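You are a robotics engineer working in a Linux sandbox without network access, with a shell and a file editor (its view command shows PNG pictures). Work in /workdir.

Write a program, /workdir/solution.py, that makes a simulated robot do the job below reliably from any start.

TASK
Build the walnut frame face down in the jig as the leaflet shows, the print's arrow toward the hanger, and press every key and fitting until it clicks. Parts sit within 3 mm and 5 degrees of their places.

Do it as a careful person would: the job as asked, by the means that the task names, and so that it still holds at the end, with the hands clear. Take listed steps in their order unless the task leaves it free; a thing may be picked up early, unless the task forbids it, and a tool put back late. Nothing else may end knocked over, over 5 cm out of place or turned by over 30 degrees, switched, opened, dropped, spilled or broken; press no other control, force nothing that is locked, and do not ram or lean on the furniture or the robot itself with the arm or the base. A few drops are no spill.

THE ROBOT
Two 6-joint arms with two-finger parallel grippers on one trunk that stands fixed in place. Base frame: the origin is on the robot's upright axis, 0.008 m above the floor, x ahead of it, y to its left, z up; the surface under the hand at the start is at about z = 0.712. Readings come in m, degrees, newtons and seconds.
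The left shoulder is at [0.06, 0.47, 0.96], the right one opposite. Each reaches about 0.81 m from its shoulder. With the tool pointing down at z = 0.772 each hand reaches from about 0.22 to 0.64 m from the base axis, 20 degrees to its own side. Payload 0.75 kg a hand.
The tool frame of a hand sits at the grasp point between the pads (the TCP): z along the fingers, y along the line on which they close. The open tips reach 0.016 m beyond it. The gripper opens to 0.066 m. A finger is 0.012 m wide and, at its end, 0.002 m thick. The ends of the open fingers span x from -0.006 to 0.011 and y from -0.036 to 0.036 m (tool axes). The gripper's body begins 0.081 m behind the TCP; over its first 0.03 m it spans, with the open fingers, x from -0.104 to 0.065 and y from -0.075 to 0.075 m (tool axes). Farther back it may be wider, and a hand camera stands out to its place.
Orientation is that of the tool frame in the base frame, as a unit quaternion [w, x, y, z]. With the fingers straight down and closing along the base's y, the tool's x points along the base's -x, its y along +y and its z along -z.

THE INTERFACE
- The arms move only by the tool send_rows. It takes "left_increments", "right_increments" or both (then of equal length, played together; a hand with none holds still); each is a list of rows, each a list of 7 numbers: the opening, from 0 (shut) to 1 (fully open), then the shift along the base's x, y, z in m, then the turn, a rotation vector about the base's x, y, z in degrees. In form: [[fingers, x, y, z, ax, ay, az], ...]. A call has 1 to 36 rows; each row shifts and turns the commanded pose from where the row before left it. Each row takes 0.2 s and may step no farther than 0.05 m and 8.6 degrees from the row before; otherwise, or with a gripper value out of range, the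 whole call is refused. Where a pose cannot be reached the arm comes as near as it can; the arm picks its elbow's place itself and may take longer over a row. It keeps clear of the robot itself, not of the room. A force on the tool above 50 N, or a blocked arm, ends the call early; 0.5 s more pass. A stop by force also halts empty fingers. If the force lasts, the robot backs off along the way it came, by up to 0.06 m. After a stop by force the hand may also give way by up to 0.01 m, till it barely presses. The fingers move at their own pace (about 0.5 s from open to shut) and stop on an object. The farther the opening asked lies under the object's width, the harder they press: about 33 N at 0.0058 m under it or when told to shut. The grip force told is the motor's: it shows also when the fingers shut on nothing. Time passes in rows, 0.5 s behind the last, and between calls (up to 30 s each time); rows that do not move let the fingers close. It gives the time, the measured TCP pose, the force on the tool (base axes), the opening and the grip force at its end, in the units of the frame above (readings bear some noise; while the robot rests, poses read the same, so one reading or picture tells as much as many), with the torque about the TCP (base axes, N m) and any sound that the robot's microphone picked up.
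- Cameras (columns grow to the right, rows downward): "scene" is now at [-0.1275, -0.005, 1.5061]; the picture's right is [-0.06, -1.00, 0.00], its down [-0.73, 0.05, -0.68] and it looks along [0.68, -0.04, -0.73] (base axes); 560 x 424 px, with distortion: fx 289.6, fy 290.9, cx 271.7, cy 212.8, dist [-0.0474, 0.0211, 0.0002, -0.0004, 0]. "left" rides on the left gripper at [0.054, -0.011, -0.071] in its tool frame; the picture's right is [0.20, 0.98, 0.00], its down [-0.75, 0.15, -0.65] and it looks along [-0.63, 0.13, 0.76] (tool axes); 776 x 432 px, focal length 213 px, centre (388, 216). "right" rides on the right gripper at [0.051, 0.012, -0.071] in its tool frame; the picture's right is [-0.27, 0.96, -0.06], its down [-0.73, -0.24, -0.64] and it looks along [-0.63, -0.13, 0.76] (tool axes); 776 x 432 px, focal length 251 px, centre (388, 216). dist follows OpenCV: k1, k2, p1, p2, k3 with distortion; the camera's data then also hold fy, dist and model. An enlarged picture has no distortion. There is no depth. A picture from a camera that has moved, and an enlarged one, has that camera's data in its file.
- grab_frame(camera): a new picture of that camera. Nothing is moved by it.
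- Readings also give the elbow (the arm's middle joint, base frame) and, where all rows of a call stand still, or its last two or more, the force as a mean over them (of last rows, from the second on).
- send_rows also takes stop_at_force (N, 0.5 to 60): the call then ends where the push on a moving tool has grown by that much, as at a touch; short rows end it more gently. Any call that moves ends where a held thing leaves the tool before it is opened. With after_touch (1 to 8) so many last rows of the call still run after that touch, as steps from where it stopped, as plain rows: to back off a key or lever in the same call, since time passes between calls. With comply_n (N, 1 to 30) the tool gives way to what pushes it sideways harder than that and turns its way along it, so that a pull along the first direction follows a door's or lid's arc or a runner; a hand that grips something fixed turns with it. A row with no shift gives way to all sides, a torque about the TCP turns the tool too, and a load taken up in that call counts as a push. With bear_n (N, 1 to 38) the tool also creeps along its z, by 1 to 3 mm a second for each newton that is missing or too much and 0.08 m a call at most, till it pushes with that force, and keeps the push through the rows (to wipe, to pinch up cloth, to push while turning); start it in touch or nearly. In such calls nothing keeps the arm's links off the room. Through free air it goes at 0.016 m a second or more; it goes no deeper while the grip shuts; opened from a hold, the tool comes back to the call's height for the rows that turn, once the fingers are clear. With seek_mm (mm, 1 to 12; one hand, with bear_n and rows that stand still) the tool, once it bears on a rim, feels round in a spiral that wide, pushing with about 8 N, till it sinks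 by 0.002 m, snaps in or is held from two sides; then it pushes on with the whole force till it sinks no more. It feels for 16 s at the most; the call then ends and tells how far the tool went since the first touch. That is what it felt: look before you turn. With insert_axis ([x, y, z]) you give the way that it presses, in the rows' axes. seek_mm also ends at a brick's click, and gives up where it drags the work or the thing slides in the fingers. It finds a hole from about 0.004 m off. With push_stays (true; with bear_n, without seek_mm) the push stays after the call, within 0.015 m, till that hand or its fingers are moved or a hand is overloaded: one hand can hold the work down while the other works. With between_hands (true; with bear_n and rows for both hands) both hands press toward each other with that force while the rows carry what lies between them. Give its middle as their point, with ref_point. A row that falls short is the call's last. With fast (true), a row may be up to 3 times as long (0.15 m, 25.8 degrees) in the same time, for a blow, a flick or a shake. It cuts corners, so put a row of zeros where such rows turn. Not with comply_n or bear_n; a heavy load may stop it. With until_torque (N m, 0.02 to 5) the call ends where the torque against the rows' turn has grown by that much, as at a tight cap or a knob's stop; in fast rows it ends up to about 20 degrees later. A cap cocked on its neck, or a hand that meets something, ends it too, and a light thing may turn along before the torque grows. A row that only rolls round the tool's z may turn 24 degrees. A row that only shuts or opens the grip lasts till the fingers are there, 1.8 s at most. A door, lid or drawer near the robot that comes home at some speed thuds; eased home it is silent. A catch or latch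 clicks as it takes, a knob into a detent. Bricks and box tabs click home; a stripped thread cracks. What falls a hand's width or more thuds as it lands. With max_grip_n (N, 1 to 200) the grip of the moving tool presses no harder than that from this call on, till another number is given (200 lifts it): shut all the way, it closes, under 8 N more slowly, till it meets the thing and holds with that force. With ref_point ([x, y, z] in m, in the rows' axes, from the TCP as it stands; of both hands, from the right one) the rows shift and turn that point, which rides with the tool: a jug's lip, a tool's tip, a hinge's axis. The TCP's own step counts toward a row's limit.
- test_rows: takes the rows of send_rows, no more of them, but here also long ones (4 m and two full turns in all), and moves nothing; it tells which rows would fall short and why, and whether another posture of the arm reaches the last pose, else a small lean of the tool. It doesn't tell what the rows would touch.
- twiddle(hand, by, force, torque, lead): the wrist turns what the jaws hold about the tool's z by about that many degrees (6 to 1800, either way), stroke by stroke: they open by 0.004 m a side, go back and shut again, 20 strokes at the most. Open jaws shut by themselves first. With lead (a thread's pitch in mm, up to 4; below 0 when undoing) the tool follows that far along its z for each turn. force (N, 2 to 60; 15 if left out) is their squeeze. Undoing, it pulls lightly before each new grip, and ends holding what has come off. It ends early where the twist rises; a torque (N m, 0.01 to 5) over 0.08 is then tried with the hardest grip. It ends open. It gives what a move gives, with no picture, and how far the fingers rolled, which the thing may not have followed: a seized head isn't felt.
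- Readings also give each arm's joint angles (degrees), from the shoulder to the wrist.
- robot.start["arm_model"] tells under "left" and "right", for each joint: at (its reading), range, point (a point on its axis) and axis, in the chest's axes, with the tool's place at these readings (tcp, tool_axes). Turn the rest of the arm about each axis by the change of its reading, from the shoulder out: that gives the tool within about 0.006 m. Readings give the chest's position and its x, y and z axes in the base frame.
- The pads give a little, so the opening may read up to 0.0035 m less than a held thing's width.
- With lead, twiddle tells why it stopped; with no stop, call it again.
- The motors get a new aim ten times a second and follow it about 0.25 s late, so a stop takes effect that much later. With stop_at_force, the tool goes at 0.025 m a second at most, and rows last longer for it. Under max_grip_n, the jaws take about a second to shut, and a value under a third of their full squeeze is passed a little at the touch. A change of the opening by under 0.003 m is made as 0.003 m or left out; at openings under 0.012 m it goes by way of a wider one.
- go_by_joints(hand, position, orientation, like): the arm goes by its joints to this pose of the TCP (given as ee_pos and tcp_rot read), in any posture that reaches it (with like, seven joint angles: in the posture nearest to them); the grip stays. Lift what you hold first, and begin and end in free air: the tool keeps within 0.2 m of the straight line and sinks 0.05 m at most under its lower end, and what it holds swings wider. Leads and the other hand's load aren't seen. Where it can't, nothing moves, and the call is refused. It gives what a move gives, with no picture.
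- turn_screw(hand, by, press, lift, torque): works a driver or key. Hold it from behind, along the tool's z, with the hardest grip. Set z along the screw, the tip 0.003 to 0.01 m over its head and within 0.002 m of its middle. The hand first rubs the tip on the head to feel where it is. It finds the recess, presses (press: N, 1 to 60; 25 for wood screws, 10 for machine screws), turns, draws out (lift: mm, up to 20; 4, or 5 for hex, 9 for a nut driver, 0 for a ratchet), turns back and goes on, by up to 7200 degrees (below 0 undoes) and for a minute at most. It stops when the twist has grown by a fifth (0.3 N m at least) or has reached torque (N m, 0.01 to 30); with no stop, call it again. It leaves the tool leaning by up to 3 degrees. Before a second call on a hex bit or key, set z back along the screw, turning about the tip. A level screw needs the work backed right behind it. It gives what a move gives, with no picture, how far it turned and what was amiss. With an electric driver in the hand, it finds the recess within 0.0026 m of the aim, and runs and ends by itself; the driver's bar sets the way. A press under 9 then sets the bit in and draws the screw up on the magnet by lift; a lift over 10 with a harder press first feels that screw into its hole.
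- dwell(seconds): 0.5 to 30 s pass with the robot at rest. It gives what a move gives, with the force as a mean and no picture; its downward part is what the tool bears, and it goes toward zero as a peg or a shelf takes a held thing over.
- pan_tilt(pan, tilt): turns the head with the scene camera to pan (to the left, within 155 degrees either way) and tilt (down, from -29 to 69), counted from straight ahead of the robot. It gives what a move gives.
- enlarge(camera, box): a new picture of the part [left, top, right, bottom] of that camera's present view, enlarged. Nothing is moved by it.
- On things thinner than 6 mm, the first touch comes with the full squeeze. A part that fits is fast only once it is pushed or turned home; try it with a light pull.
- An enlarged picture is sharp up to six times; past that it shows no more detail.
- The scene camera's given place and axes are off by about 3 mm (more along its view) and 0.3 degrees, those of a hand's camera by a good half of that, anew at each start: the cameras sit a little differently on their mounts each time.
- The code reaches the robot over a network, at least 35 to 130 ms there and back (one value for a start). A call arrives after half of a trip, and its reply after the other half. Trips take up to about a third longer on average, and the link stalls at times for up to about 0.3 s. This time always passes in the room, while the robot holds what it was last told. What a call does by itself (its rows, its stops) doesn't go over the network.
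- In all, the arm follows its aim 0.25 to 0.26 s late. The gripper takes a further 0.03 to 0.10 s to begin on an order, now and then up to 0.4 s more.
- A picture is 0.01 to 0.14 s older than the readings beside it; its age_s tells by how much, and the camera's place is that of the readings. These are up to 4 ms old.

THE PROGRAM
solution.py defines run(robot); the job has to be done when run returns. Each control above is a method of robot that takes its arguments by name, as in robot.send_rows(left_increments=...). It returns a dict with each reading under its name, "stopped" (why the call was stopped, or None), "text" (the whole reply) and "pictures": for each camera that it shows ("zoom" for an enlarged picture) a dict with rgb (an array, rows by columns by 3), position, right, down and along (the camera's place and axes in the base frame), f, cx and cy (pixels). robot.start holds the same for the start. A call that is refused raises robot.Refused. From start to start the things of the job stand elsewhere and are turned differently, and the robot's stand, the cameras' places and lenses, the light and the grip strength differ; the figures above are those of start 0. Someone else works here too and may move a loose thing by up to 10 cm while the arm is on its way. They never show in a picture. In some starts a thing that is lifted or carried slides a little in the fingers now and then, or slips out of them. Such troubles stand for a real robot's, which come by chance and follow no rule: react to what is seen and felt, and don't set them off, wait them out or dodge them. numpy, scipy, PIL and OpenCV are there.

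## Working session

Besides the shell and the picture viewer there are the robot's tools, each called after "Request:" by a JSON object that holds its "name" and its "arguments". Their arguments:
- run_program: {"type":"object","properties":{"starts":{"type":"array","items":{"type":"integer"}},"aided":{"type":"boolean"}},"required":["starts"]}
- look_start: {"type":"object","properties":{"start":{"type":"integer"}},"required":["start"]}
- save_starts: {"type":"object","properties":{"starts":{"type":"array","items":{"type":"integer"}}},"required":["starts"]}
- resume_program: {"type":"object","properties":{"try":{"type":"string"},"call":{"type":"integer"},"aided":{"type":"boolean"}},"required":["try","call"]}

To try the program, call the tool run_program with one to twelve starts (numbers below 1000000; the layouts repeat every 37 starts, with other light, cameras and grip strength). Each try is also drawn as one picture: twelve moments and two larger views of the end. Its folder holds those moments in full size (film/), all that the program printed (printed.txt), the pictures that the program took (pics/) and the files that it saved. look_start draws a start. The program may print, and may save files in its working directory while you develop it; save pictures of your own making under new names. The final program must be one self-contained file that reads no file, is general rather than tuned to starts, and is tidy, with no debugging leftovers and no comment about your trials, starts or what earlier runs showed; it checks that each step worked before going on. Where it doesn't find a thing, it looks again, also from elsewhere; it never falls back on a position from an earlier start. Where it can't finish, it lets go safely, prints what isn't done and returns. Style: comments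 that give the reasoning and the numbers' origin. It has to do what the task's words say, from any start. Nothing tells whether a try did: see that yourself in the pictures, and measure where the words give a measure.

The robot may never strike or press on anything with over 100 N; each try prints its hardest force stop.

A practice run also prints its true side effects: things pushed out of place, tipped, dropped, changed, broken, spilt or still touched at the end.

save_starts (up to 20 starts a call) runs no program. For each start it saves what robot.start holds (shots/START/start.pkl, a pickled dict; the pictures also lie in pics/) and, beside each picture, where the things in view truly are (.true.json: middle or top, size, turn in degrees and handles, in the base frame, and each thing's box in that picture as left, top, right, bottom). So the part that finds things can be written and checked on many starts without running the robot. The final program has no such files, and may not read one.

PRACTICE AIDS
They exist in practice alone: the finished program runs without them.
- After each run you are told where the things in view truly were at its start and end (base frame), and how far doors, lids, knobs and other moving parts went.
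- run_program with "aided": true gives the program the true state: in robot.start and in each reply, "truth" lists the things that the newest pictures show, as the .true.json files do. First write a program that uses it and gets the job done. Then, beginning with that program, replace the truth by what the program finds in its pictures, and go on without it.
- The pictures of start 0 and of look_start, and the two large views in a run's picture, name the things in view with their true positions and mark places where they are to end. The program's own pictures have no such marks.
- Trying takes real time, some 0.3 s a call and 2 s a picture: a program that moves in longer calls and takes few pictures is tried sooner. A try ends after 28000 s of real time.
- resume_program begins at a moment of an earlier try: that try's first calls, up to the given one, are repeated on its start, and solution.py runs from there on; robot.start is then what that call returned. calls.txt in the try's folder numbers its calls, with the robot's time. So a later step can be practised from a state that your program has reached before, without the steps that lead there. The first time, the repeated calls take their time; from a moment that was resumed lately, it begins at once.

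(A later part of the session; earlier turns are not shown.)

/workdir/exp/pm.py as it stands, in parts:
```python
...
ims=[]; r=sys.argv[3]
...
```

Request:
{"name": "run_program", "arguments": {"starts": [27,28,29,30,31,32,33,34,35,36], "aided": false}}

```text
start 27: the program ran to its end; ended at 1343 s after 781 calls; force stops 0; side effects: none; picture: runs/046_start27/film.png
truly, at the start (base frame, m): long moulding middle [0.438, 0.21, 0.742], turned 9.0 degrees; short moulding middle [0.304, 0.457, 0.742], turned 61.0 degrees; long moulding middle [0.598, 0.384, 0.742], turned -149.0 degrees; short moulding middle [0.41, 0.268, 0.742], turned -173.0 degrees; acrylic pane middle [0.426, -0.287, 0.796], turned -91.0 degrees; window mount middle [0.464, -0.287, 0.796], turned -91.0 degrees; red pickup print middle [0.503, -0.287, 0.796], turned -91.0 degrees; studded backing board middle [0.539, -0.288, 0.797], turned -91.0 degrees; retaining button middle [0.398, -0.166, 0.733], turned -28.0 degrees; dovetail key middle [0.236, 0.311, 0.734], turned 176.0 degrees; retaining button middle [0.389, -0.283, 0.733], turned 29.0 degrees; dovetail key middle [0.339, -0.206, 0.734], turned -148.0 degrees; retaining button middle [0.298, 0.098, 0.733], turned 103.0 degrees; dovetail key middle [0.287, -0.155, 0.734], turned 46.0 degrees; retaining button middle [0.287, -0.206, 0.733], turned 89.0 degrees; wall buffer middle [0.253, 0.153, 0.733], turned 179.0 degrees
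truly, at the end (base frame, m): long moulding middle [0.357, 0.014, 0.76], turned -91.0 degrees; short moulding middle [0.428, -0.083, 0.76], turned -1.0 degrees; long moulding middle [0.501, 0.013, 0.76], turned 89.0 degrees; short moulding middle [0.43, 0.11, 0.76], turned 179.0 degrees; studded backing board middle [0.428, 0.015, 0.768], turned -91.0 degrees; dovetail key middle [0.505, 0.111, 0.761], turned -91.0 degrees; retaining button middle [0.499, 0.013, 0.773], turned 18.0 degrees; retaining button middle [0.428, -0.081, 0.773], turned -151.0 degrees; retaining button middle [0.43, 0.108, 0.773], turned -79.0 degrees; dovetail key middle [0.353, -0.085, 0.761], turned -88.0 degrees; retaining button middle [0.359, 0.014, 0.773], turned -5.0 degrees; sawtooth hanger middle [0.457, 0.014, 0.772], turned -91.0 degrees; wall buffer middle [0.395, 0.073, 0.774], turned -119.0 degrees; wall buffer middle [0.394, -0.043, 0.774], turned -132.0 degrees; label middle [0.398, 0.604, 0.802], turned -91.0 degrees; corner sample middle [0.293, -0.67, 0.735], turned -127.0 degrees
The frame is built, and every key and fitting has clicked.

start 28: the program ran to its end; ended at 1425 s after 839 calls; force stops 0; side effects: none; picture: runs/046_start28/film.png
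truly, at the start (base frame, m): long moulding middle [0.516, 0.496, 0.726], turned -164.0 degrees; short moulding middle [0.484, 0.372, 0.726], turned -2.0 degrees; long moulding middle [0.542, 0.302, 0.726], turned -10.0 degrees; short moulding middle [0.541, 0.241, 0.726], turned -20.0 degrees; acrylic pane middle [0.577, -0.259, 0.78], turned -83.0 degrees; window mount middle [0.615, -0.255, 0.78], turned -83.0 degrees; red pickup print middle [0.653, -0.25, 0.78], turned -83.0 degrees; studded backing board middle [0.688, -0.246, 0.78], turned -83.0 degrees; dovetail key middle [0.619, -0.379, 0.718], turned 67.0 degrees; retaining button middle [0.404, -0.357, 0.717], turned 0.0 degrees; dovetail key middle [0.471, -0.199, 0.718], turned 106.0 degrees; retaining button middle [0.48, -0.245, 0.717], turned -147.0 degrees; dovetail key middle [0.347, -0.111, 0.718], turned 100.0 degrees; retaining button middle [0.334, 0.175, 0.717], turned -29.0 degrees; dovetail key middle [0.4, -0.09, 0.718], turned 61.0 degrees; retaining button middle [0.399, -0.234, 0.717], turned -7.0 degrees
truly, at the end (base frame, m): long moulding middle [0.612, 0.048, 0.743], turned 97.0 degrees; short moulding middle [0.552, -0.055, 0.743], turned 7.0 degrees; long moulding middle [0.471, 0.031, 0.743], turned -83.0 degrees; short moulding middle [0.53, 0.133, 0.743], turned -173.0 degrees; studded backing board middle [0.54, 0.04, 0.752], turned -83.0 degrees; dovetail key middle [0.479, -0.066, 0.744], turned -86.0 degrees; retaining button middle [0.552, -0.053, 0.757], turned -38.0 degrees; retaining button middle [0.473, 0.031, 0.757], turned -37.0 degrees; retaining button middle [0.531, 0.131, 0.757], turned 84.0 degrees; dovetail key middle [0.603, 0.145, 0.744], turned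 97.0 degrees; retaining button middle [0.61, 0.047, 0.757], turned 1.0 degrees; sawtooth hanger middle [0.569, 0.044, 0.756], turned -83.0 degrees; wall buffer middle [0.515, -0.02, 0.757], turned -46.0 degrees; label middle [0.436, 0.621, 0.786], turned -83.0 degrees; label feeder middle [0.479, 0.626, 0.748], turned -83.0 degrees; mailer right inner wall middle [0.374, 0.743, 0.712], turned to -0.0 degrees (shut 90.0, open 0.0)
truly, parts that move: mailer right inner wall turns from 90 (shut) to 0 (open) degrees: -0 at the start, -0 to -0 on the way, -0 at the end
The frame is built, and every key and fitting has clicked.

start 29: the program ran to its end; ended at 1492 s after 866 calls; force stops 0; side effects: none; picture: runs/046_start29/film.png
truly, at the start (base frame, m): long moulding middle [0.441, 0.29, 0.73], turned 176.0 degrees; short moulding middle [0.391, 0.157, 0.73], turned 10.0 degrees; long moulding middle [0.413, 0.242, 0.73], turned -2.0 degrees; short moulding middle [0.511, 0.421, 0.73], turned 7.0 degrees; acrylic pane middle [0.465, -0.309, 0.783], turned -88.0 degrees; window mount middle [0.503, -0.308, 0.783], turned -88.0 degrees; red pickup print middle [0.541, -0.307, 0.783], turned -88.0 degrees; studded backing board middle [0.575, -0.306, 0.783], turned -88.0 degrees; retaining button middle [0.317, -0.164, 0.721], turned 151.0 degrees; retaining button middle [0.252, 0.012, 0.721], turned 20.0 degrees; dovetail key middle [0.316, -0.28, 0.722], turned 1.0 degrees; retaining button middle [0.429, -0.431, 0.721], turned -135.0 degrees; retaining button middle [0.352, -0.406, 0.721], turned -122.0 degrees; sawtooth hanger middle [0.258, -0.058, 0.72], turned 109.0 degrees; walnut frame leaflet middle [0.694, 0.066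, 0.848], turned -94.0 degrees
truly, at the end (base frame, m): long moulding middle [0.526, -0.008, 0.747], turned 92.0 degrees; short moulding middle [0.453, 0.084, 0.747], turned -178.0 degrees; long moulding middle [0.386, -0.012, 0.747], turned -88.0 degrees; short moulding middle [0.458, -0.103, 0.747], turned 2.0 degrees; studded backing board middle [0.457, -0.01, 0.756], turned -88.0 degrees; dovetail key middle [0.526, 0.088, 0.748], turned 94.0 degrees; retaining button middle [0.524, -0.008, 0.76], turned -161.0 degrees; retaining button middle [0.453, 0.082, 0.76], turned -154.0 degrees; retaining button middle [0.458, -0.101, 0.76], turned 52.0 degrees; retaining button middle [0.388, -0.012, 0.76], turned 148.0 degrees; sawtooth hanger middle [0.485, -0.01, 0.76], turned -88.0 degrees; wall buffer middle [0.426, -0.068, 0.761], turned 178.0 degrees; label middle [0.402, 0.579, 0.79], turned -88.0 degrees; corner sample middle [0.358, -0.677, 0.723], turned -108.0 degrees; label feeder middle [0.445, 0.581, 0.753], turned -88.0 degrees; mailer right inner wall middle [0.35, 0.707, 0.717], turned to -0.0 degrees (shut 90.0, open 0.0)
truly, parts that move: mailer right inner wall turns from 90 (shut) to 0 (open) degrees: -0 at the start, -0 to -0 on the way, -0 at the end
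The frame is built, and every key and fitting has clicked.

start 30: the program ran to its end; ended at 1287 s after 748 calls; force stops 0; side effects: none; picture: runs/046_start30/film.png
truly, at the start (base frame, m): long moulding middle [0.515, 0.144, 0.732], turned 6.0 degrees; short moulding middle [0.381, 0.42, 0.732], turned -6.0 degrees; long moulding middle [0.471, 0.336, 0.732], turned -168.0 degrees; short moulding middle [0.633, 0.241, 0.732], turned 16.0 degrees; acrylic pane middle [0.524, -0.344, 0.788], turned -88.0 degrees; window mount middle [0.564, -0.342, 0.788], turned -88.0 degrees; red pickup print middle [0.604, -0.341, 0.788], turned -88.0 degrees; studded backing board middle [0.641, -0.34, 0.788], turned -88.0 degrees; dovetail key middle [0.356, 0.111, 0.723], turned 177.0 degrees; retaining button middle [0.317, 0.074, 0.722], turned 178.0 degrees; dovetail key middle [0.348, -0.075, 0.723], turned -93.0 degrees; retaining button middle [0.379, -0.382, 0.722], turned 3.0 degrees; dovetail key middle [0.422, -0.277, 0.723], turned -133.0 degrees; retaining button middle [0.326, -0.038, 0.722], turned -153.0 degrees; dovetail key middle [0.409, -0.45, 0.723], turned -166.0 degrees; retaining button middle [0.364, -0.335, 0.722], turned 76.0 degrees
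truly, at the end (base frame, m): long moulding middle [0.441, -0.046, 0.75], turned -88.0 degrees; short moulding middle [0.519, -0.143, 0.75], turned 2.0 degrees; long moulding middle [0.59, -0.041, 0.75], turned 92.0 degrees; short moulding middle [0.513, 0.056, 0.75], turned -178.0 degrees; studded backing board middle [0.515, -0.043, 0.759], turned -88.0 degrees; dovetail key middle [0.59, 0.061, 0.751], turned 92.0 degrees; retaining button middle [0.513, 0.054, 0.764], turned 135.0 degrees; dovetail key middle [0.436, 0.056, 0.751], turned -178.0 degrees; retaining button middle [0.519, -0.141, 0.764], turned 171.0 degrees; dovetail key middle [0.596, -0.144, 0.751], turned -179.0 degrees; retaining button middle [0.588, -0.041, 0.764], turned -122.0 degrees; dovetail key middle [0.442, -0.149, 0.751], turned 92.0 degrees; retaining button middle [0.443, -0.046, 0.764], turned -15.0 degrees; sawtooth hanger middle [0.545, -0.042, 0.763], turned -89.0 degrees; wall buffer middle [0.483, -0.104, 0.764], turned -102.0 degrees; wall buffer middle [0.479, 0.016, 0.764], turned -4.0 degrees
The frame is built, and every key and fitting has clicked.

start 31: the program ran to its end; ended at 1254 s after 745 calls; force stops 0; side effects: none; picture: runs/046_start31/film.png
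truly, at the start (base frame, m): long moulding middle [0.503, 0.299, 0.739], turned -5.0 degrees; short moulding middle [0.528, 0.581, 0.739], turned 0.0 degrees; long moulding middle [0.604, 0.426, 0.739], turned 9.0 degrees; short moulding middle [0.632, 0.515, 0.739], turned -1.0 degrees; acrylic pane middle [0.526, -0.18, 0.795], turned -87.0 degrees; window mount middle [0.565, -0.178, 0.795], turned -87.0 degrees; red pickup print middle [0.606, -0.176, 0.795], turned -87.0 degrees; studded backing board middle [0.642, -0.174, 0.795], turned -87.0 degrees; dovetail key middle [0.305, 0.052, 0.73], turned -123.0 degrees; retaining button middle [0.336, 0.163, 0.729], turned 59.0 degrees; dovetail key middle [0.334, -0.203, 0.73], turned 114.0 degrees; retaining button middle [0.399, -0.291, 0.729], turned -176.0 degrees; dovetail key middle [0.353, 0.229, 0.73], turned 1.0 degrees; retaining button middle [0.45, -0.306, 0.729], turned -24.0 degrees; dovetail key middle [0.514, -0.05, 0.73], turned 93.0 degrees; retaining button middle [0.332, -0.03, 0.729], turned -45.0 degrees
truly, at the end (base frame, m): long moulding middle [0.439, 0.117, 0.757], turned -87.0 degrees; short moulding middle [0.518, 0.021, 0.757], turned 3.0 degrees; long moulding middle [0.587, 0.123, 0.757], turned 93.0 degrees; short moulding middle [0.508, 0.219, 0.757], turned -177.0 degrees; studded backing board middle [0.513, 0.121, 0.766], turned -87.0 degrees; retaining button middle [0.508, 0.217, 0.771], turned -119.0 degrees; dovetail key middle [0.441, 0.015, 0.758], turned 93.0 degrees; retaining button middle [0.441, 0.117, 0.771], turned 6.0 degrees; dovetail key middle [0.585, 0.225, 0.758], turned -87.0 degrees; retaining button middle [0.518, 0.023, 0.771], turned 103.0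 degrees; retaining button middle [0.585, 0.123, 0.771], turned 2.0 degrees; sawtooth hanger middle [0.543, 0.123, 0.77], turned -87.0 degrees; wall buffer middle [0.482, 0.06, 0.772], turned 161.0 degrees; label middle [0.448, 0.707, 0.799], turned -87.0 degrees; corner sample middle [0.432, -0.606, 0.732], turned -57.0 degrees; label feeder middle [0.49, 0.71, 0.761], turned -87.0 degrees
The frame is built, and every key and fitting has clicked.

start 32: the program ran to its end; ended at 1315 s after 781 calls; force stops 0; side effects: none; picture: runs/046_start32/film.png
truly, at the start (base frame, m): long moulding middle [0.621, 0.365, 0.741], turned 9.0 degrees; short moulding middle [0.381, 0.271, 0.741], turned -165.0 degrees; long moulding middle [0.455, 0.487, 0.741], turned 2.0 degrees; short moulding middle [0.26, 0.437, 0.741], turned -62.0 degrees; acrylic pane middle [0.436, -0.257, 0.798], turned -87.0 degrees; window mount middle [0.477, -0.254, 0.798], turned -87.0 degrees; red pickup print middle [0.518, -0.252, 0.798], turned -87.0 degrees; studded backing board middle [0.555, -0.25, 0.798], turned -87.0 degrees; dovetail key middle [0.579, 0.239, 0.732], turned 144.0 degrees; retaining button middle [0.235, -0.002, 0.731], turned 15.0 degrees; dovetail key middle [0.299, -0.174, 0.732], turned -149.0 degrees; retaining button middle [0.26, -0.183, 0.731], turned -16.0 degrees; dovetail key middle [0.514, 0.247, 0.732], turned -115.0 degrees; retaining button middle [0.336, -0.289, 0.731], turned -161.0 degrees; dovetail key middle [0.337, -0.188, 0.732], turned -65.0 degrees; retaining button middle [0.371, -0.135, 0.731], turned 23.0 degrees
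truly, at the end (base frame, m): long moulding middle [0.347, 0.039, 0.76], turned -87.0 degrees; short moulding middle [0.417, 0.144, 0.76], turned -177.0 degrees; long moulding middle [0.498, 0.047, 0.76], turned 93.0 degrees; short moulding middle [0.428, -0.058, 0.76], turned 3.0 degrees; studded backing board middle [0.422, 0.044, 0.769], turned -87.0 degrees; retaining button middle [0.417, 0.142, 0.774], turned -163.0 degrees; retaining button middle [0.349, 0.039, 0.774], turned -57.0 degrees; dovetail key middle [0.495, 0.151, 0.761], turned 91.0 degrees; retaining button middle [0.428, -0.055, 0.774], turned -109.0 degrees; retaining button middle [0.496, 0.047, 0.774], turned 71.0 degrees; sawtooth hanger middle [0.453, 0.046, 0.773], turned -87.0 degrees; wall buffer middle [0.391, -0.019, 0.774], turned -10.0 degrees; label middle [0.354, 0.63, 0.8], turned -87.0 degrees; label feeder middle [0.397, 0.633, 0.762], turned -87.0 degrees; corner sample middle [0.368, -0.693, 0.733], turned -114.0 degrees; mailer right inner wall middle [0.299, 0.756, 0.726], turned to -0.0 degrees (shut 90.0, open 0.0)
truly, parts that move: mailer right inner wall turns from 90 (shut) to 0 (open) degrees: -0 at the start, -0 to -0 on the way, -0 at the end
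The frame is built, and every key and fitting has clicked.

start 33: the program ran to its end; ended at 1304 s after 758 calls; force stops 0; side effects: none; picture: runs/046_start33/film.png
truly, at the start (base frame, m): long moulding middle [0.585, 0.328, 0.728], turned 169.0 degrees; short moulding middle [0.465, 0.25, 0.728], turned 11.0 degrees; long moulding middle [0.468, 0.177, 0.728], turned -1.0 degrees; short moulding middle [0.43, 0.123, 0.728], turned -177.0 degrees; acrylic pane middle [0.457, -0.376, 0.786], turned -92.0 degrees; window mount middle [0.499, -0.377, 0.786], turned -92.0 degrees; red pickup print middle [0.541, -0.378, 0.786], turned -92.0 degrees; studded backing board middle [0.579, -0.38, 0.787], turned -92.0 degrees; dovetail key middle [0.297, -0.293, 0.718], turned -136.0 degrees; retaining button middle [0.345, -0.366, 0.717], turned -60.0 degrees; dovetail key middle [0.411, -0.275, 0.718], turned 59.0 degrees; retaining button middle [0.284, -0.488, 0.717], turned 11.0 degrees; dovetail key middle [0.435, 0.409, 0.718], turned -25.0 degrees; retaining button middle [0.296, -0.415, 0.717], turned -53.0 degrees; dovetail key middle [0.317, -0.183, 0.718], turned -118.0 degrees; retaining button middle [0.527, -0.251, 0.717], turned 98.0 degrees
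truly, at the end (base frame, m): long moulding middle [0.549, -0.079, 0.747], turned 88.0 degrees; short moulding middle [0.468, -0.18, 0.747], turned -2.0 degrees; long moulding middle [0.393, -0.074, 0.747], turned -92.0 degrees; short moulding middle [0.474, 0.028, 0.747], turned 178.0 degrees; window mount middle [0.471, -0.075, 0.747], turned -92.0 degrees; red pickup print middle [0.471, -0.075, 0.75], turned 88.0 degrees; studded backing board middle [0.472, -0.076, 0.756], turned -92.0 degrees; dovetail key middle [0.548, -0.186, 0.748], turned 175.0 degrees; retaining button middle [0.395, -0.074, 0.761], turned 21.0 degrees; dovetail key middle [0.387, -0.18, 0.748], turned 88.0 degrees; retaining button middle [0.468, -0.178, 0.761], turned 10.0 degrees; retaining button middle [0.547, -0.079, 0.761], turned -86.0 degrees; dovetail key middle [0.555, 0.028, 0.748], turned -92.0 degrees; retaining button middle [0.474, 0.026, 0.761], turned 82.0 degrees; sawtooth hanger middle [0.503, -0.077, 0.76], turned -92.0 degrees; wall buffer middle [0.434, -0.137, 0.762], turned 6.0 degrees
The frame is built, and every key and fitting has clicked.

start 34: the program ran to its end; ended at 1442 s after 802 calls; force stops 0; side effects: none; picture: runs/046_start34/film.png
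truly, at the start (base frame, m): long moulding middle [0.5, 0.201, 0.744], turned -6.0 degrees; short moulding middle [0.526, 0.336, 0.744], turned -7.0 degrees; long moulding middle [0.518, 0.274, 0.744], turned -2.0 degrees; short moulding middle [0.484, 0.406, 0.744], turned 16.0 degrees; acrylic pane middle [0.509, -0.295, 0.801], turned -90.0 degrees; window mount middle [0.55, -0.295, 0.801], turned -90.0 degrees; red pickup print middle [0.591, -0.295, 0.801], turned -90.0 degrees; studded backing board middle [0.629, -0.295, 0.801], turned -90.0 degrees; dovetail key middle [0.383, 0.471, 0.735], turned -84.0 degrees; retaining button middle [0.338, -0.368, 0.734], turned 74.0 degrees; dovetail key middle [0.427, -0.332, 0.735], turned 69.0 degrees; retaining button middle [0.719, -0.235, 0.734], turned 151.0 degrees; dovetail key middle [0.319, -0.02, 0.735], turned -46.0 degrees; retaining button middle [0.405, 0.168, 0.734], turned 129.0 degrees; dovetail key middle [0.317, 0.108, 0.735], turned -66.0 degrees; retaining button middle [0.32, -0.308, 0.734], turned 122.0 degrees
truly, at the end (base frame, m): long moulding middle [0.436, 0.005, 0.762], turned -90.0 degrees; short moulding middle [0.512, 0.106, 0.762], turned -180.0 degrees; long moulding middle [0.588, 0.005, 0.762], turned 90.0 degrees; short moulding middle [0.512, -0.097, 0.762], turned 0.0 degrees; studded backing board middle [0.512, 0.005, 0.771], turned -90.0 degrees; retaining button middle [0.512, -0.095, 0.777], turned 70.0 degrees; retaining button middle [0.586, 0.005, 0.777], turned 162.0 degrees; retaining button middle [0.512, 0.104, 0.777], turned 164.0 degrees; dovetail key middle [0.591, 0.109, 0.763], turned -90.0 degrees; retaining button middle [0.438, 0.005, 0.777],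 turned -27.0 degrees; sawtooth hanger middle [0.543, 0.005, 0.775], turned -90.0 degrees; wall buffer middle [0.477, -0.056, 0.777], turned -16.0 degrees; wall buffer middle [0.477, 0.067, 0.777], turned -9.0 degrees; label middle [0.474, 0.595, 0.803], turned -90.0 degrees; corner sample middle [0.392, -0.693, 0.736], turned -127.0 degrees; mailer right inner wall middle [0.426, 0.723, 0.729], turned to -0.0 degrees (shut 90.0, open 0.0)
truly, parts that move: mailer right inner wall turns from 90 (shut) to 0 (open) degrees: -0 at the start, -0 to -0 on the way, -0 at the end
The frame is built, and every key and fitting has clicked.

start 35: the program ran to its end; ended at 1447 s after 812 calls; force stops 0; side effects: none; picture: runs/046_start35/film.png
truly, at the start (base frame, m): long moulding middle [0.485, 0.219, 0.742], turned 6.0 degrees; short moulding middle [0.518, 0.352, 0.742], turned -9.0 degrees; long moulding middle [0.477, 0.285, 0.742], turned -4.0 degrees; short moulding middle [0.52, 0.468, 0.742], turned 11.0 degrees; acrylic pane middle [0.51, -0.281, 0.797], turned -87.0 degrees; window mount middle [0.55, -0.279, 0.797], turned -87.0 degrees; red pickup print middle [0.59, -0.277, 0.797], turned -87.0 degrees; studded backing board middle [0.626, -0.275, 0.798], turned -87.0 degrees; dovetail key middle [0.414, -0.349, 0.733], turned -90.0 degrees; retaining button middle [0.344, -0.045, 0.732], turned 55.0 degrees; dovetail key middle [0.346, 0.121, 0.733], turned -113.0 degrees; retaining button middle [0.452, -0.183, 0.732], turned -29.0 degrees; dovetail key middle [0.443, -0.237, 0.733], turned 46.0 degrees; retaining button middle [0.308, -0.206, 0.732], turned -113.0 degrees; dovetail key middle [0.409, -0.174,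 0.733], turned 24.0 degrees; retaining button middle [0.363, -0.365, 0.732], turned 38.0 degrees
truly, at the end (base frame, m): long moulding middle [0.421, 0.014, 0.76], turned -87.0 degrees; short moulding middle [0.489, 0.117, 0.76], turned -177.0 degrees; long moulding middle [0.568, 0.022, 0.76], turned 93.0 degrees; short moulding middle [0.5, -0.08, 0.76], turned 3.0 degrees; studded backing board middle [0.494, 0.018, 0.769], turned -87.0 degrees; retaining button middle [0.489, 0.115, 0.774], turned 72.0 degrees; dovetail key middle [0.565, 0.124, 0.761], turned -87.0 degrees; retaining button middle [0.566, 0.022, 0.774], turned 81.0 degrees; retaining button middle [0.423, 0.014, 0.774], turned 99.0 degrees; retaining button middle [0.5, -0.078, 0.774], turned -143.0 degrees; sawtooth hanger middle [0.524, 0.02, 0.773], turned -87.0 degrees; wall buffer middle [0.464, -0.043, 0.774], turned 45.0 degrees; label middle [0.425, 0.605, 0.801], turned -87.0 degrees; label feeder middle [0.468, 0.608, 0.763], turned -87.0 degrees; corner sample middle [0.423, -0.668, 0.734], turned -37.0 degrees; mailer right inner wall middle [0.369, 0.731, 0.727], turned to -0.0 degrees (shut 90.0, open 0.0)
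truly, parts that move: mailer right inner wall turns from 90 (shut) to 0 (open) degrees: -0 at the start, -0 to -0 on the way, -0 at the end
The frame is built, and every key and fitting has clicked.

start 36: the program ran to its end; ended at 1601 s after 860 calls; force stops 0; side effects: none; picture: runs/046_start36/film.png
truly, at the start (base frame, m): long moulding middle [0.577, 0.357, 0.737], turned -58.0 degrees; short moulding middle [0.451, 0.162, 0.737], turned -1.0 degrees; long moulding middle [0.422, 0.314, 0.737], turned -21.0 degrees; short moulding middle [0.413, 0.243, 0.737], turned -2.0 degrees; acrylic pane middle [0.414, -0.33, 0.796], turned -96.0 degrees; window mount middle [0.456, -0.334, 0.796], turned -96.0 degrees; red pickup print middle [0.498, -0.338, 0.796], turned -96.0 degrees; studded backing board middle [0.537, -0.342, 0.797], turned -96.0 degrees; dovetail key middle [0.385, -0.228, 0.728], turned 3.0 degrees; retaining button middle [0.289, -0.098, 0.727], turned -128.0 degrees; dovetail key middle [0.534, -0.209, 0.728], turned 162.0 degrees; retaining button middle [0.307, -0.428, 0.727], turned -140.0 degrees; dovetail key middle [0.376, 0.41, 0.728], turned -168.0 degrees; dovetail key middle [0.25, -0.384, 0.728], turned -149.0 degrees; retaining button middle [0.253, -0.314, 0.727], turned 83.0 degrees; sawtooth hanger middle [0.277, 0.169, 0.726], turned -88.0 degrees
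truly, at the end (base frame, m): long moulding middle [0.526, -0.039, 0.756], turned 85.0 degrees; short moulding middle [0.458, 0.073, 0.756], turned 174.0 degrees; long moulding middle [0.37, -0.024, 0.756], turned -96.0 degrees; short moulding middle [0.438, -0.136, 0.756], turned -6.0 degrees; window mount middle [0.448, -0.031, 0.756], turned -96.0 degrees; red pickup print middle [0.448, -0.032, 0.759], turned 84.0 degrees; studded backing board middle [0.447, -0.033, 0.766], turned -96.0 degrees; dovetail key middle [0.356, -0.131, 0.758], turned -96.0 degrees; retaining button middle [0.458, 0.071, 0.771], turned -163.0 degrees; dovetail key middle [0.539, 0.068, 0.758], turned -95.0 degrees; retaining button middle [0.524, -0.039, 0.771], turned 64.0 degrees; retaining button middle [0.438, -0.134, 0.771], turned -56.0 degrees; retaining button middle [0.372, -0.024, 0.771], turned 46.0 degrees; sawtooth hanger middle [0.479, -0.036, 0.77], turned -96.0 degrees; wall buffer middle [0.418, 0.034, 0.771], turned 3.0 degrees; wall buffer middle [0.406, -0.092, 0.771], turned -127.0 degrees
The frame is built, and every key and fitting has clicked.
```

```bash
cd /workdir && cmp solution.py exp/final_046.py; ls runs/046_start27 runs/046_start27/film; head -c 900 runs/046_start27/calls.txt; echo; cat runs/046_start27/printed.txt | cut -c1-300 | head; for k in $(seq 27 36); do echo $k $(grep -c -i -E "snap|click" runs/046_start$k/calls.txt) $(grep -i -E "left the tool|thud|stopped" runs/046_start$k/calls.txt | cut -c1-120); done; python3 -c "
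import cv2,glob
print(cv2.imread('runs/046_start27/film.png').shape,[cv2.imread(f).shape for f in sorted(glob.glob('runs/046_start27/film/*'))[-3:]])"
```

```text
runs/046_start27:
calls.txt
film
film.png
pics
printed.txt
solution.py

runs/046_start27/film:
00_0s.png
01_57s.png
02_87s.png
03_152s.png
04_217s.png
05_319s.png
06_453s.png
07_558s.png
08_780s.png
09_1080s.png
10_1200s.png
11_1343s.png
1 1.1 s pan_tilt
2 1.2 s grab_frame
3 7.4 s send_rows
4 11.4 s send_rows
5 11.5 s enlarge
6 11.5 s enlarge
7 11.6 s enlarge
8 11.6 s enlarge
9 11.7 s enlarge
10 11.8 s enlarge
11 11.8 s enlarge
12 11.9 s enlarge
13 32.5 s send_rows
14 32.5 s grab_frame
15 36.7 s send_rows
16 36.7 s grab_frame
17 43.4 s send_rows
18 43.5 s grab_frame
19 46.9 s send_rows
20 47.0 s grab_frame
21 51.2 s send_rows
22 51.3 s grab_frame
23 57.4 s send_rows
24 57.5 s grab_frame
25 62.0 s send_rows
26 62.0 s grab_frame
27 66.0 s send_rows
28 66.0 s grab_frame
29 69.5 s send_rows
30 69.6 s grab_frame
31 75.2 s send_rows
32 82.2 s send_rows
33 82.2 s grab_frame
34 87.1 s send_rows
35 87.2 s grab_frame
36 94.1 s send_rows
37 94.1 s grab_frame
38 98.0 s send_rows
39 98.0 s grab_frame
40 102.3 s send_rows
41 102.3 s grab_frame
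42 108.5 s send_rows
43 108.5 s grab_frame
44 113.0 s send_rows
45 113.1 s grab_frame
46 117
The frame is built, and every key and fitting has clicked.
27 0
28 0
29 0
30 0
31 0
32 0
33 0
34 0
35 0
36 0
(1000, 1280, 3) [(400, 640, 3), (400, 640, 3), (400, 640, 3)]
```

View /workdir/runs/046_start36/film.png

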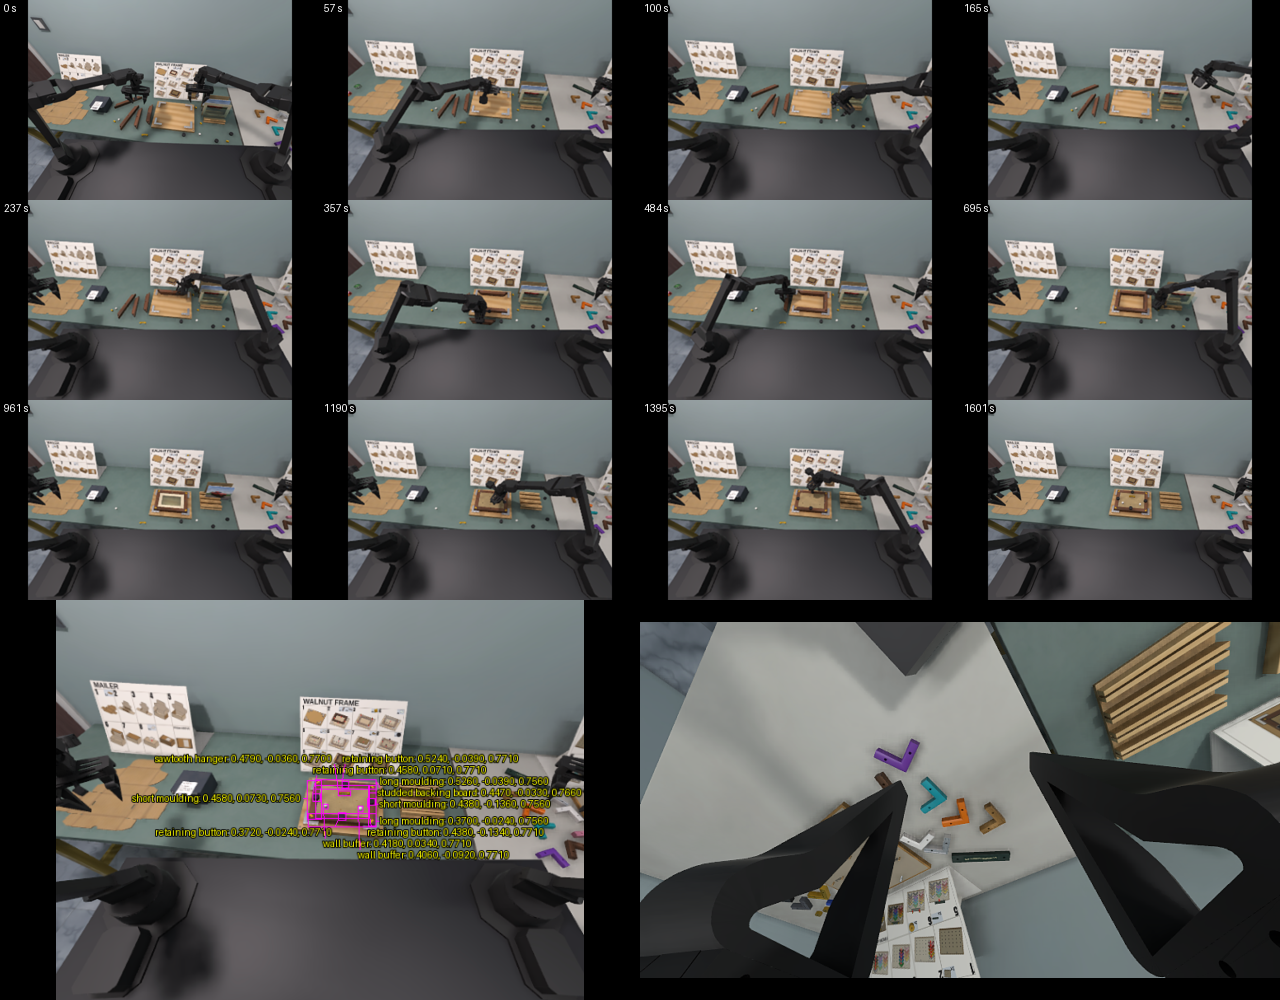

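```bash
cd /workdir && cat > exp/h11.py <<'EOF'
import cv2,glob,sys,numpy as np,re,os
run=sys.argv[1]; ims=[]
for d in sorted(glob.glob('/workdir/runs/%s_start*'%run)):
    P=sorted(glob.glob(d+'/pics/*.png'),key=lambda f:int(os.path.basename(f).split('_')[0]))
    f=[p for p in P if p.endswith(('_left.png','_right.png'))][-1]; im=cv2.resize((255*(cv2.imread(f)/255.)**.7).astype(np.uint8),(620,345),interpolation=cv2.INTER_AREA)
    cv2.putText(im,d.split('start')[1],(5,25),0,.8,(0,255,255),2); ims.append(im)
    s=''.join(l.split()[3][0] for l in open(d+'/calls.txt'))
    print(d[-7:],len(s),[(m.start()+1,len(m[0])) for m in re.finditer('e{4,}',s)],os.path.basename(P[-1]))
ims+=[ims[0]*0]*(-len(ims)%3); cv2.imwrite('/workdir/v/m.png',np.vstack([np.hstack(ims[i:i+3]) for i in range(0,len(ims),3)]))
EOF
python3 exp/h11.py 046; cat exp/pm.py
```

```text
start27 781 [(5, 8), (51, 8), (100, 4), (105, 16), (130, 4), (135, 8)] 830_zoom.png
start28 839 [(5, 8), (51, 8), (147, 8), (451, 8), (554, 8), (579, 8)] 890_zoom.png
start29 866 [(5, 8), (51, 16), (68, 4), (74, 4), (80, 4), (321, 8)] 920_zoom.png
start30 748 [(5, 8), (51, 8)] 796_zoom.png
start31 745 [(5, 8), (51, 8)] 795_zoom.png
start32 781 [(5, 8), (51, 8), (238, 8)] 831_zoom.png
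start33 758 [(5, 8), (51, 8), (524, 8)] 808_zoom.png
start34 802 [(5, 8), (51, 16), (68, 4), (176, 8)] 855_zoom.png
start35 812 [(5, 8), (51, 8), (199, 4), (204, 16)] 863_zoom.png
start36 860 [(5, 8), (51, 16), (68, 4), (114, 4), (119, 8), (156, 4), (162, 8), (622, 8)] 912_zoom.png
import sys,glob,cv2,numpy as np
ims=[]; r=sys.argv[3]
for a in sys.argv[4:]:
    f=glob.glob('/workdir/runs/%s/pics/%03d_*.png'%(r,int(a)))[0]; im=cv2.imread(f)
    im=(255*(im/255.)**0.65).astype(np.uint8); im=cv2.resize(im,(int(776*float(sys.argv[2])),int(432*float(sys.argv[2]))),interpolation=cv2.INTER_AREA); cv2.putText(im,a,(3,20),0,0.6,(0,255,255),2); ims.append(im)
c=int(sys.argv[1]); ims+=[ims[0]*0]*(-len(ims)%c)
cv2.imwrite('/workdir/v/m.png',np.vstack([np.hstack(ims[i:i+c]) for i in range(0,len(ims),c)]))
```

View /workdir/v/m.png

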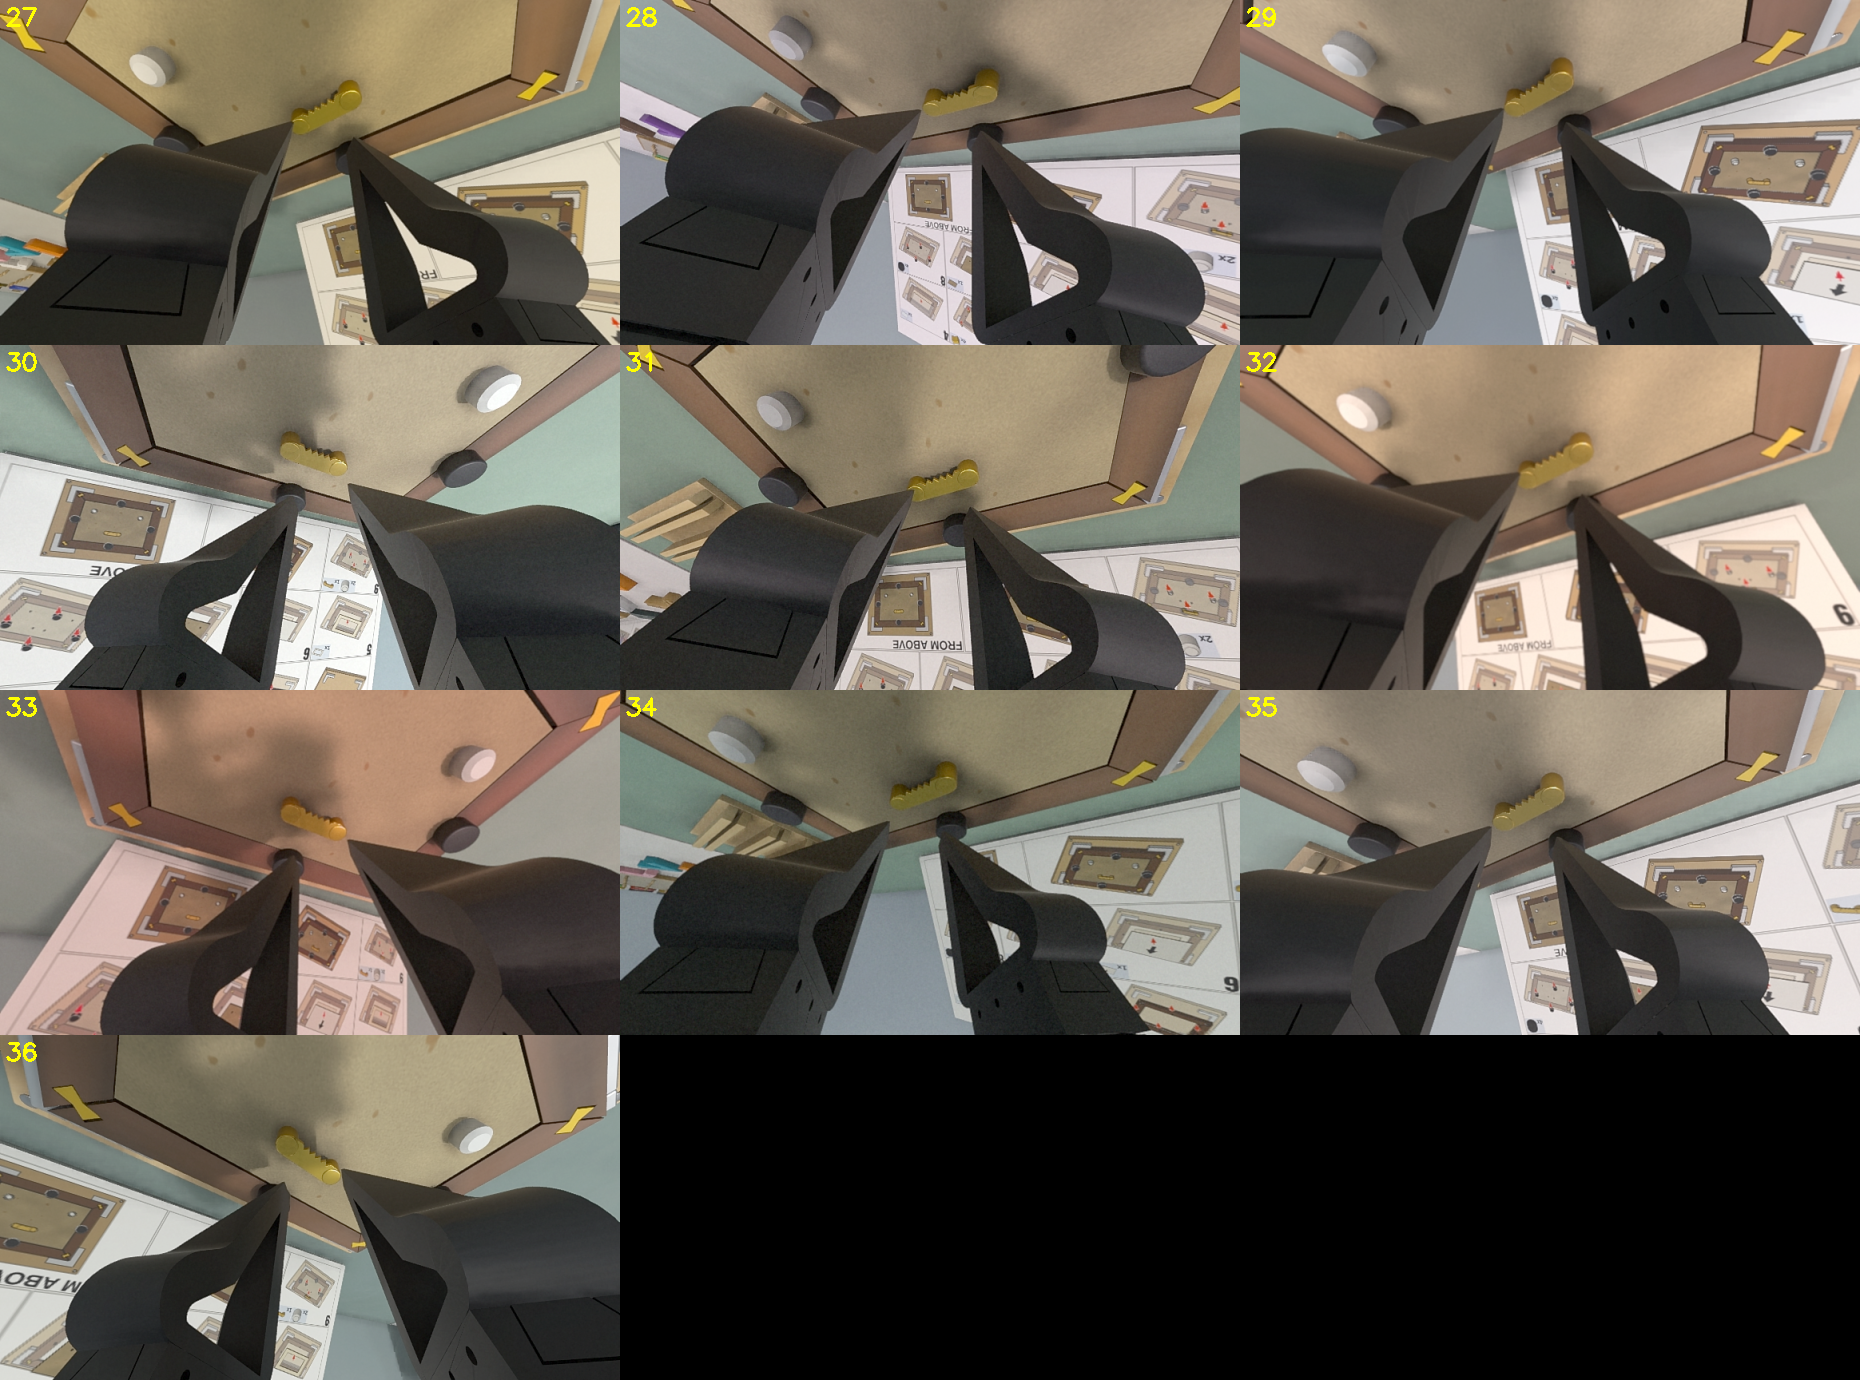

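```bash
cd /workdir && cat > exp/h12.py <<'EOF'
import cv2,glob,sys,numpy as np,re,os,json
def pics(k,run='046'):
    d='/workdir/runs/%s_start%d'%(run,k); P=sorted(glob.glob(d+'/pics/*.png'),key=lambda f:int(os.path.basename(f).split('_')[0]))
    C=[int(l.split()[0]) for l in open(d+'/calls.txt') if l.split()[3] in('enlarge','grab_frame')]
    return list(zip(C,P[len(P)-len(C):])),len(P)-len(C)
def tile(f,t,s=(400,224)):
    im=cv2.resize((255*(cv2.imread(f)/255.)**.7).astype(np.uint8),s,interpolation=cv2.INTER_AREA); cv2.putText(im,t,(5,20),0,.6,(0,255,255),2); return im
if __name__=='__main__':
    rows=[]
    for k,n in ((27,100),(27,130),(35,199),(36,114),(36,156),(28,147),(29,321),(32,238),(34,176),(36,622),(33,524),(28,451),(28,554),(28,579)):
        L,extra=pics(k); B=[x for x in L if x[0]<n][-4:]; print(k,n,extra,[c for c,_ in B]); rows.append(np.hstack([tile(f,'%d: %d'%(k,c)) for c,f in B]))
    cv2.imwrite('/workdir/v/m.png',np.vstack(rows[:7])); cv2.imwrite('/workdir/v/m2.png',np.vstack(rows[7:]))
EOF
python3 exp/h12.py
```

```text
27 100 3 [89, 92, 96, 99]
27 130 3 [118, 119, 120, 122]
35 199 3 [176, 180, 185, 191]
36 114 3 [93, 96, 100, 104]
36 156 3 [140, 143, 148, 154]
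28 147 3 [130, 133, 135, 141]
29 321 3 [308, 310, 311, 315]
32 238 3 [225, 227, 228, 232]
34 176 3 [162, 164, 166, 170]
36 622 3 [602, 606, 611, 616]
33 524 3 [505, 509, 514, 518]
28 451 3 [418, 434, 438, 442]
28 554 3 [529, 533, 541, 548]
28 579 3 [561, 563, 568, 572]
```

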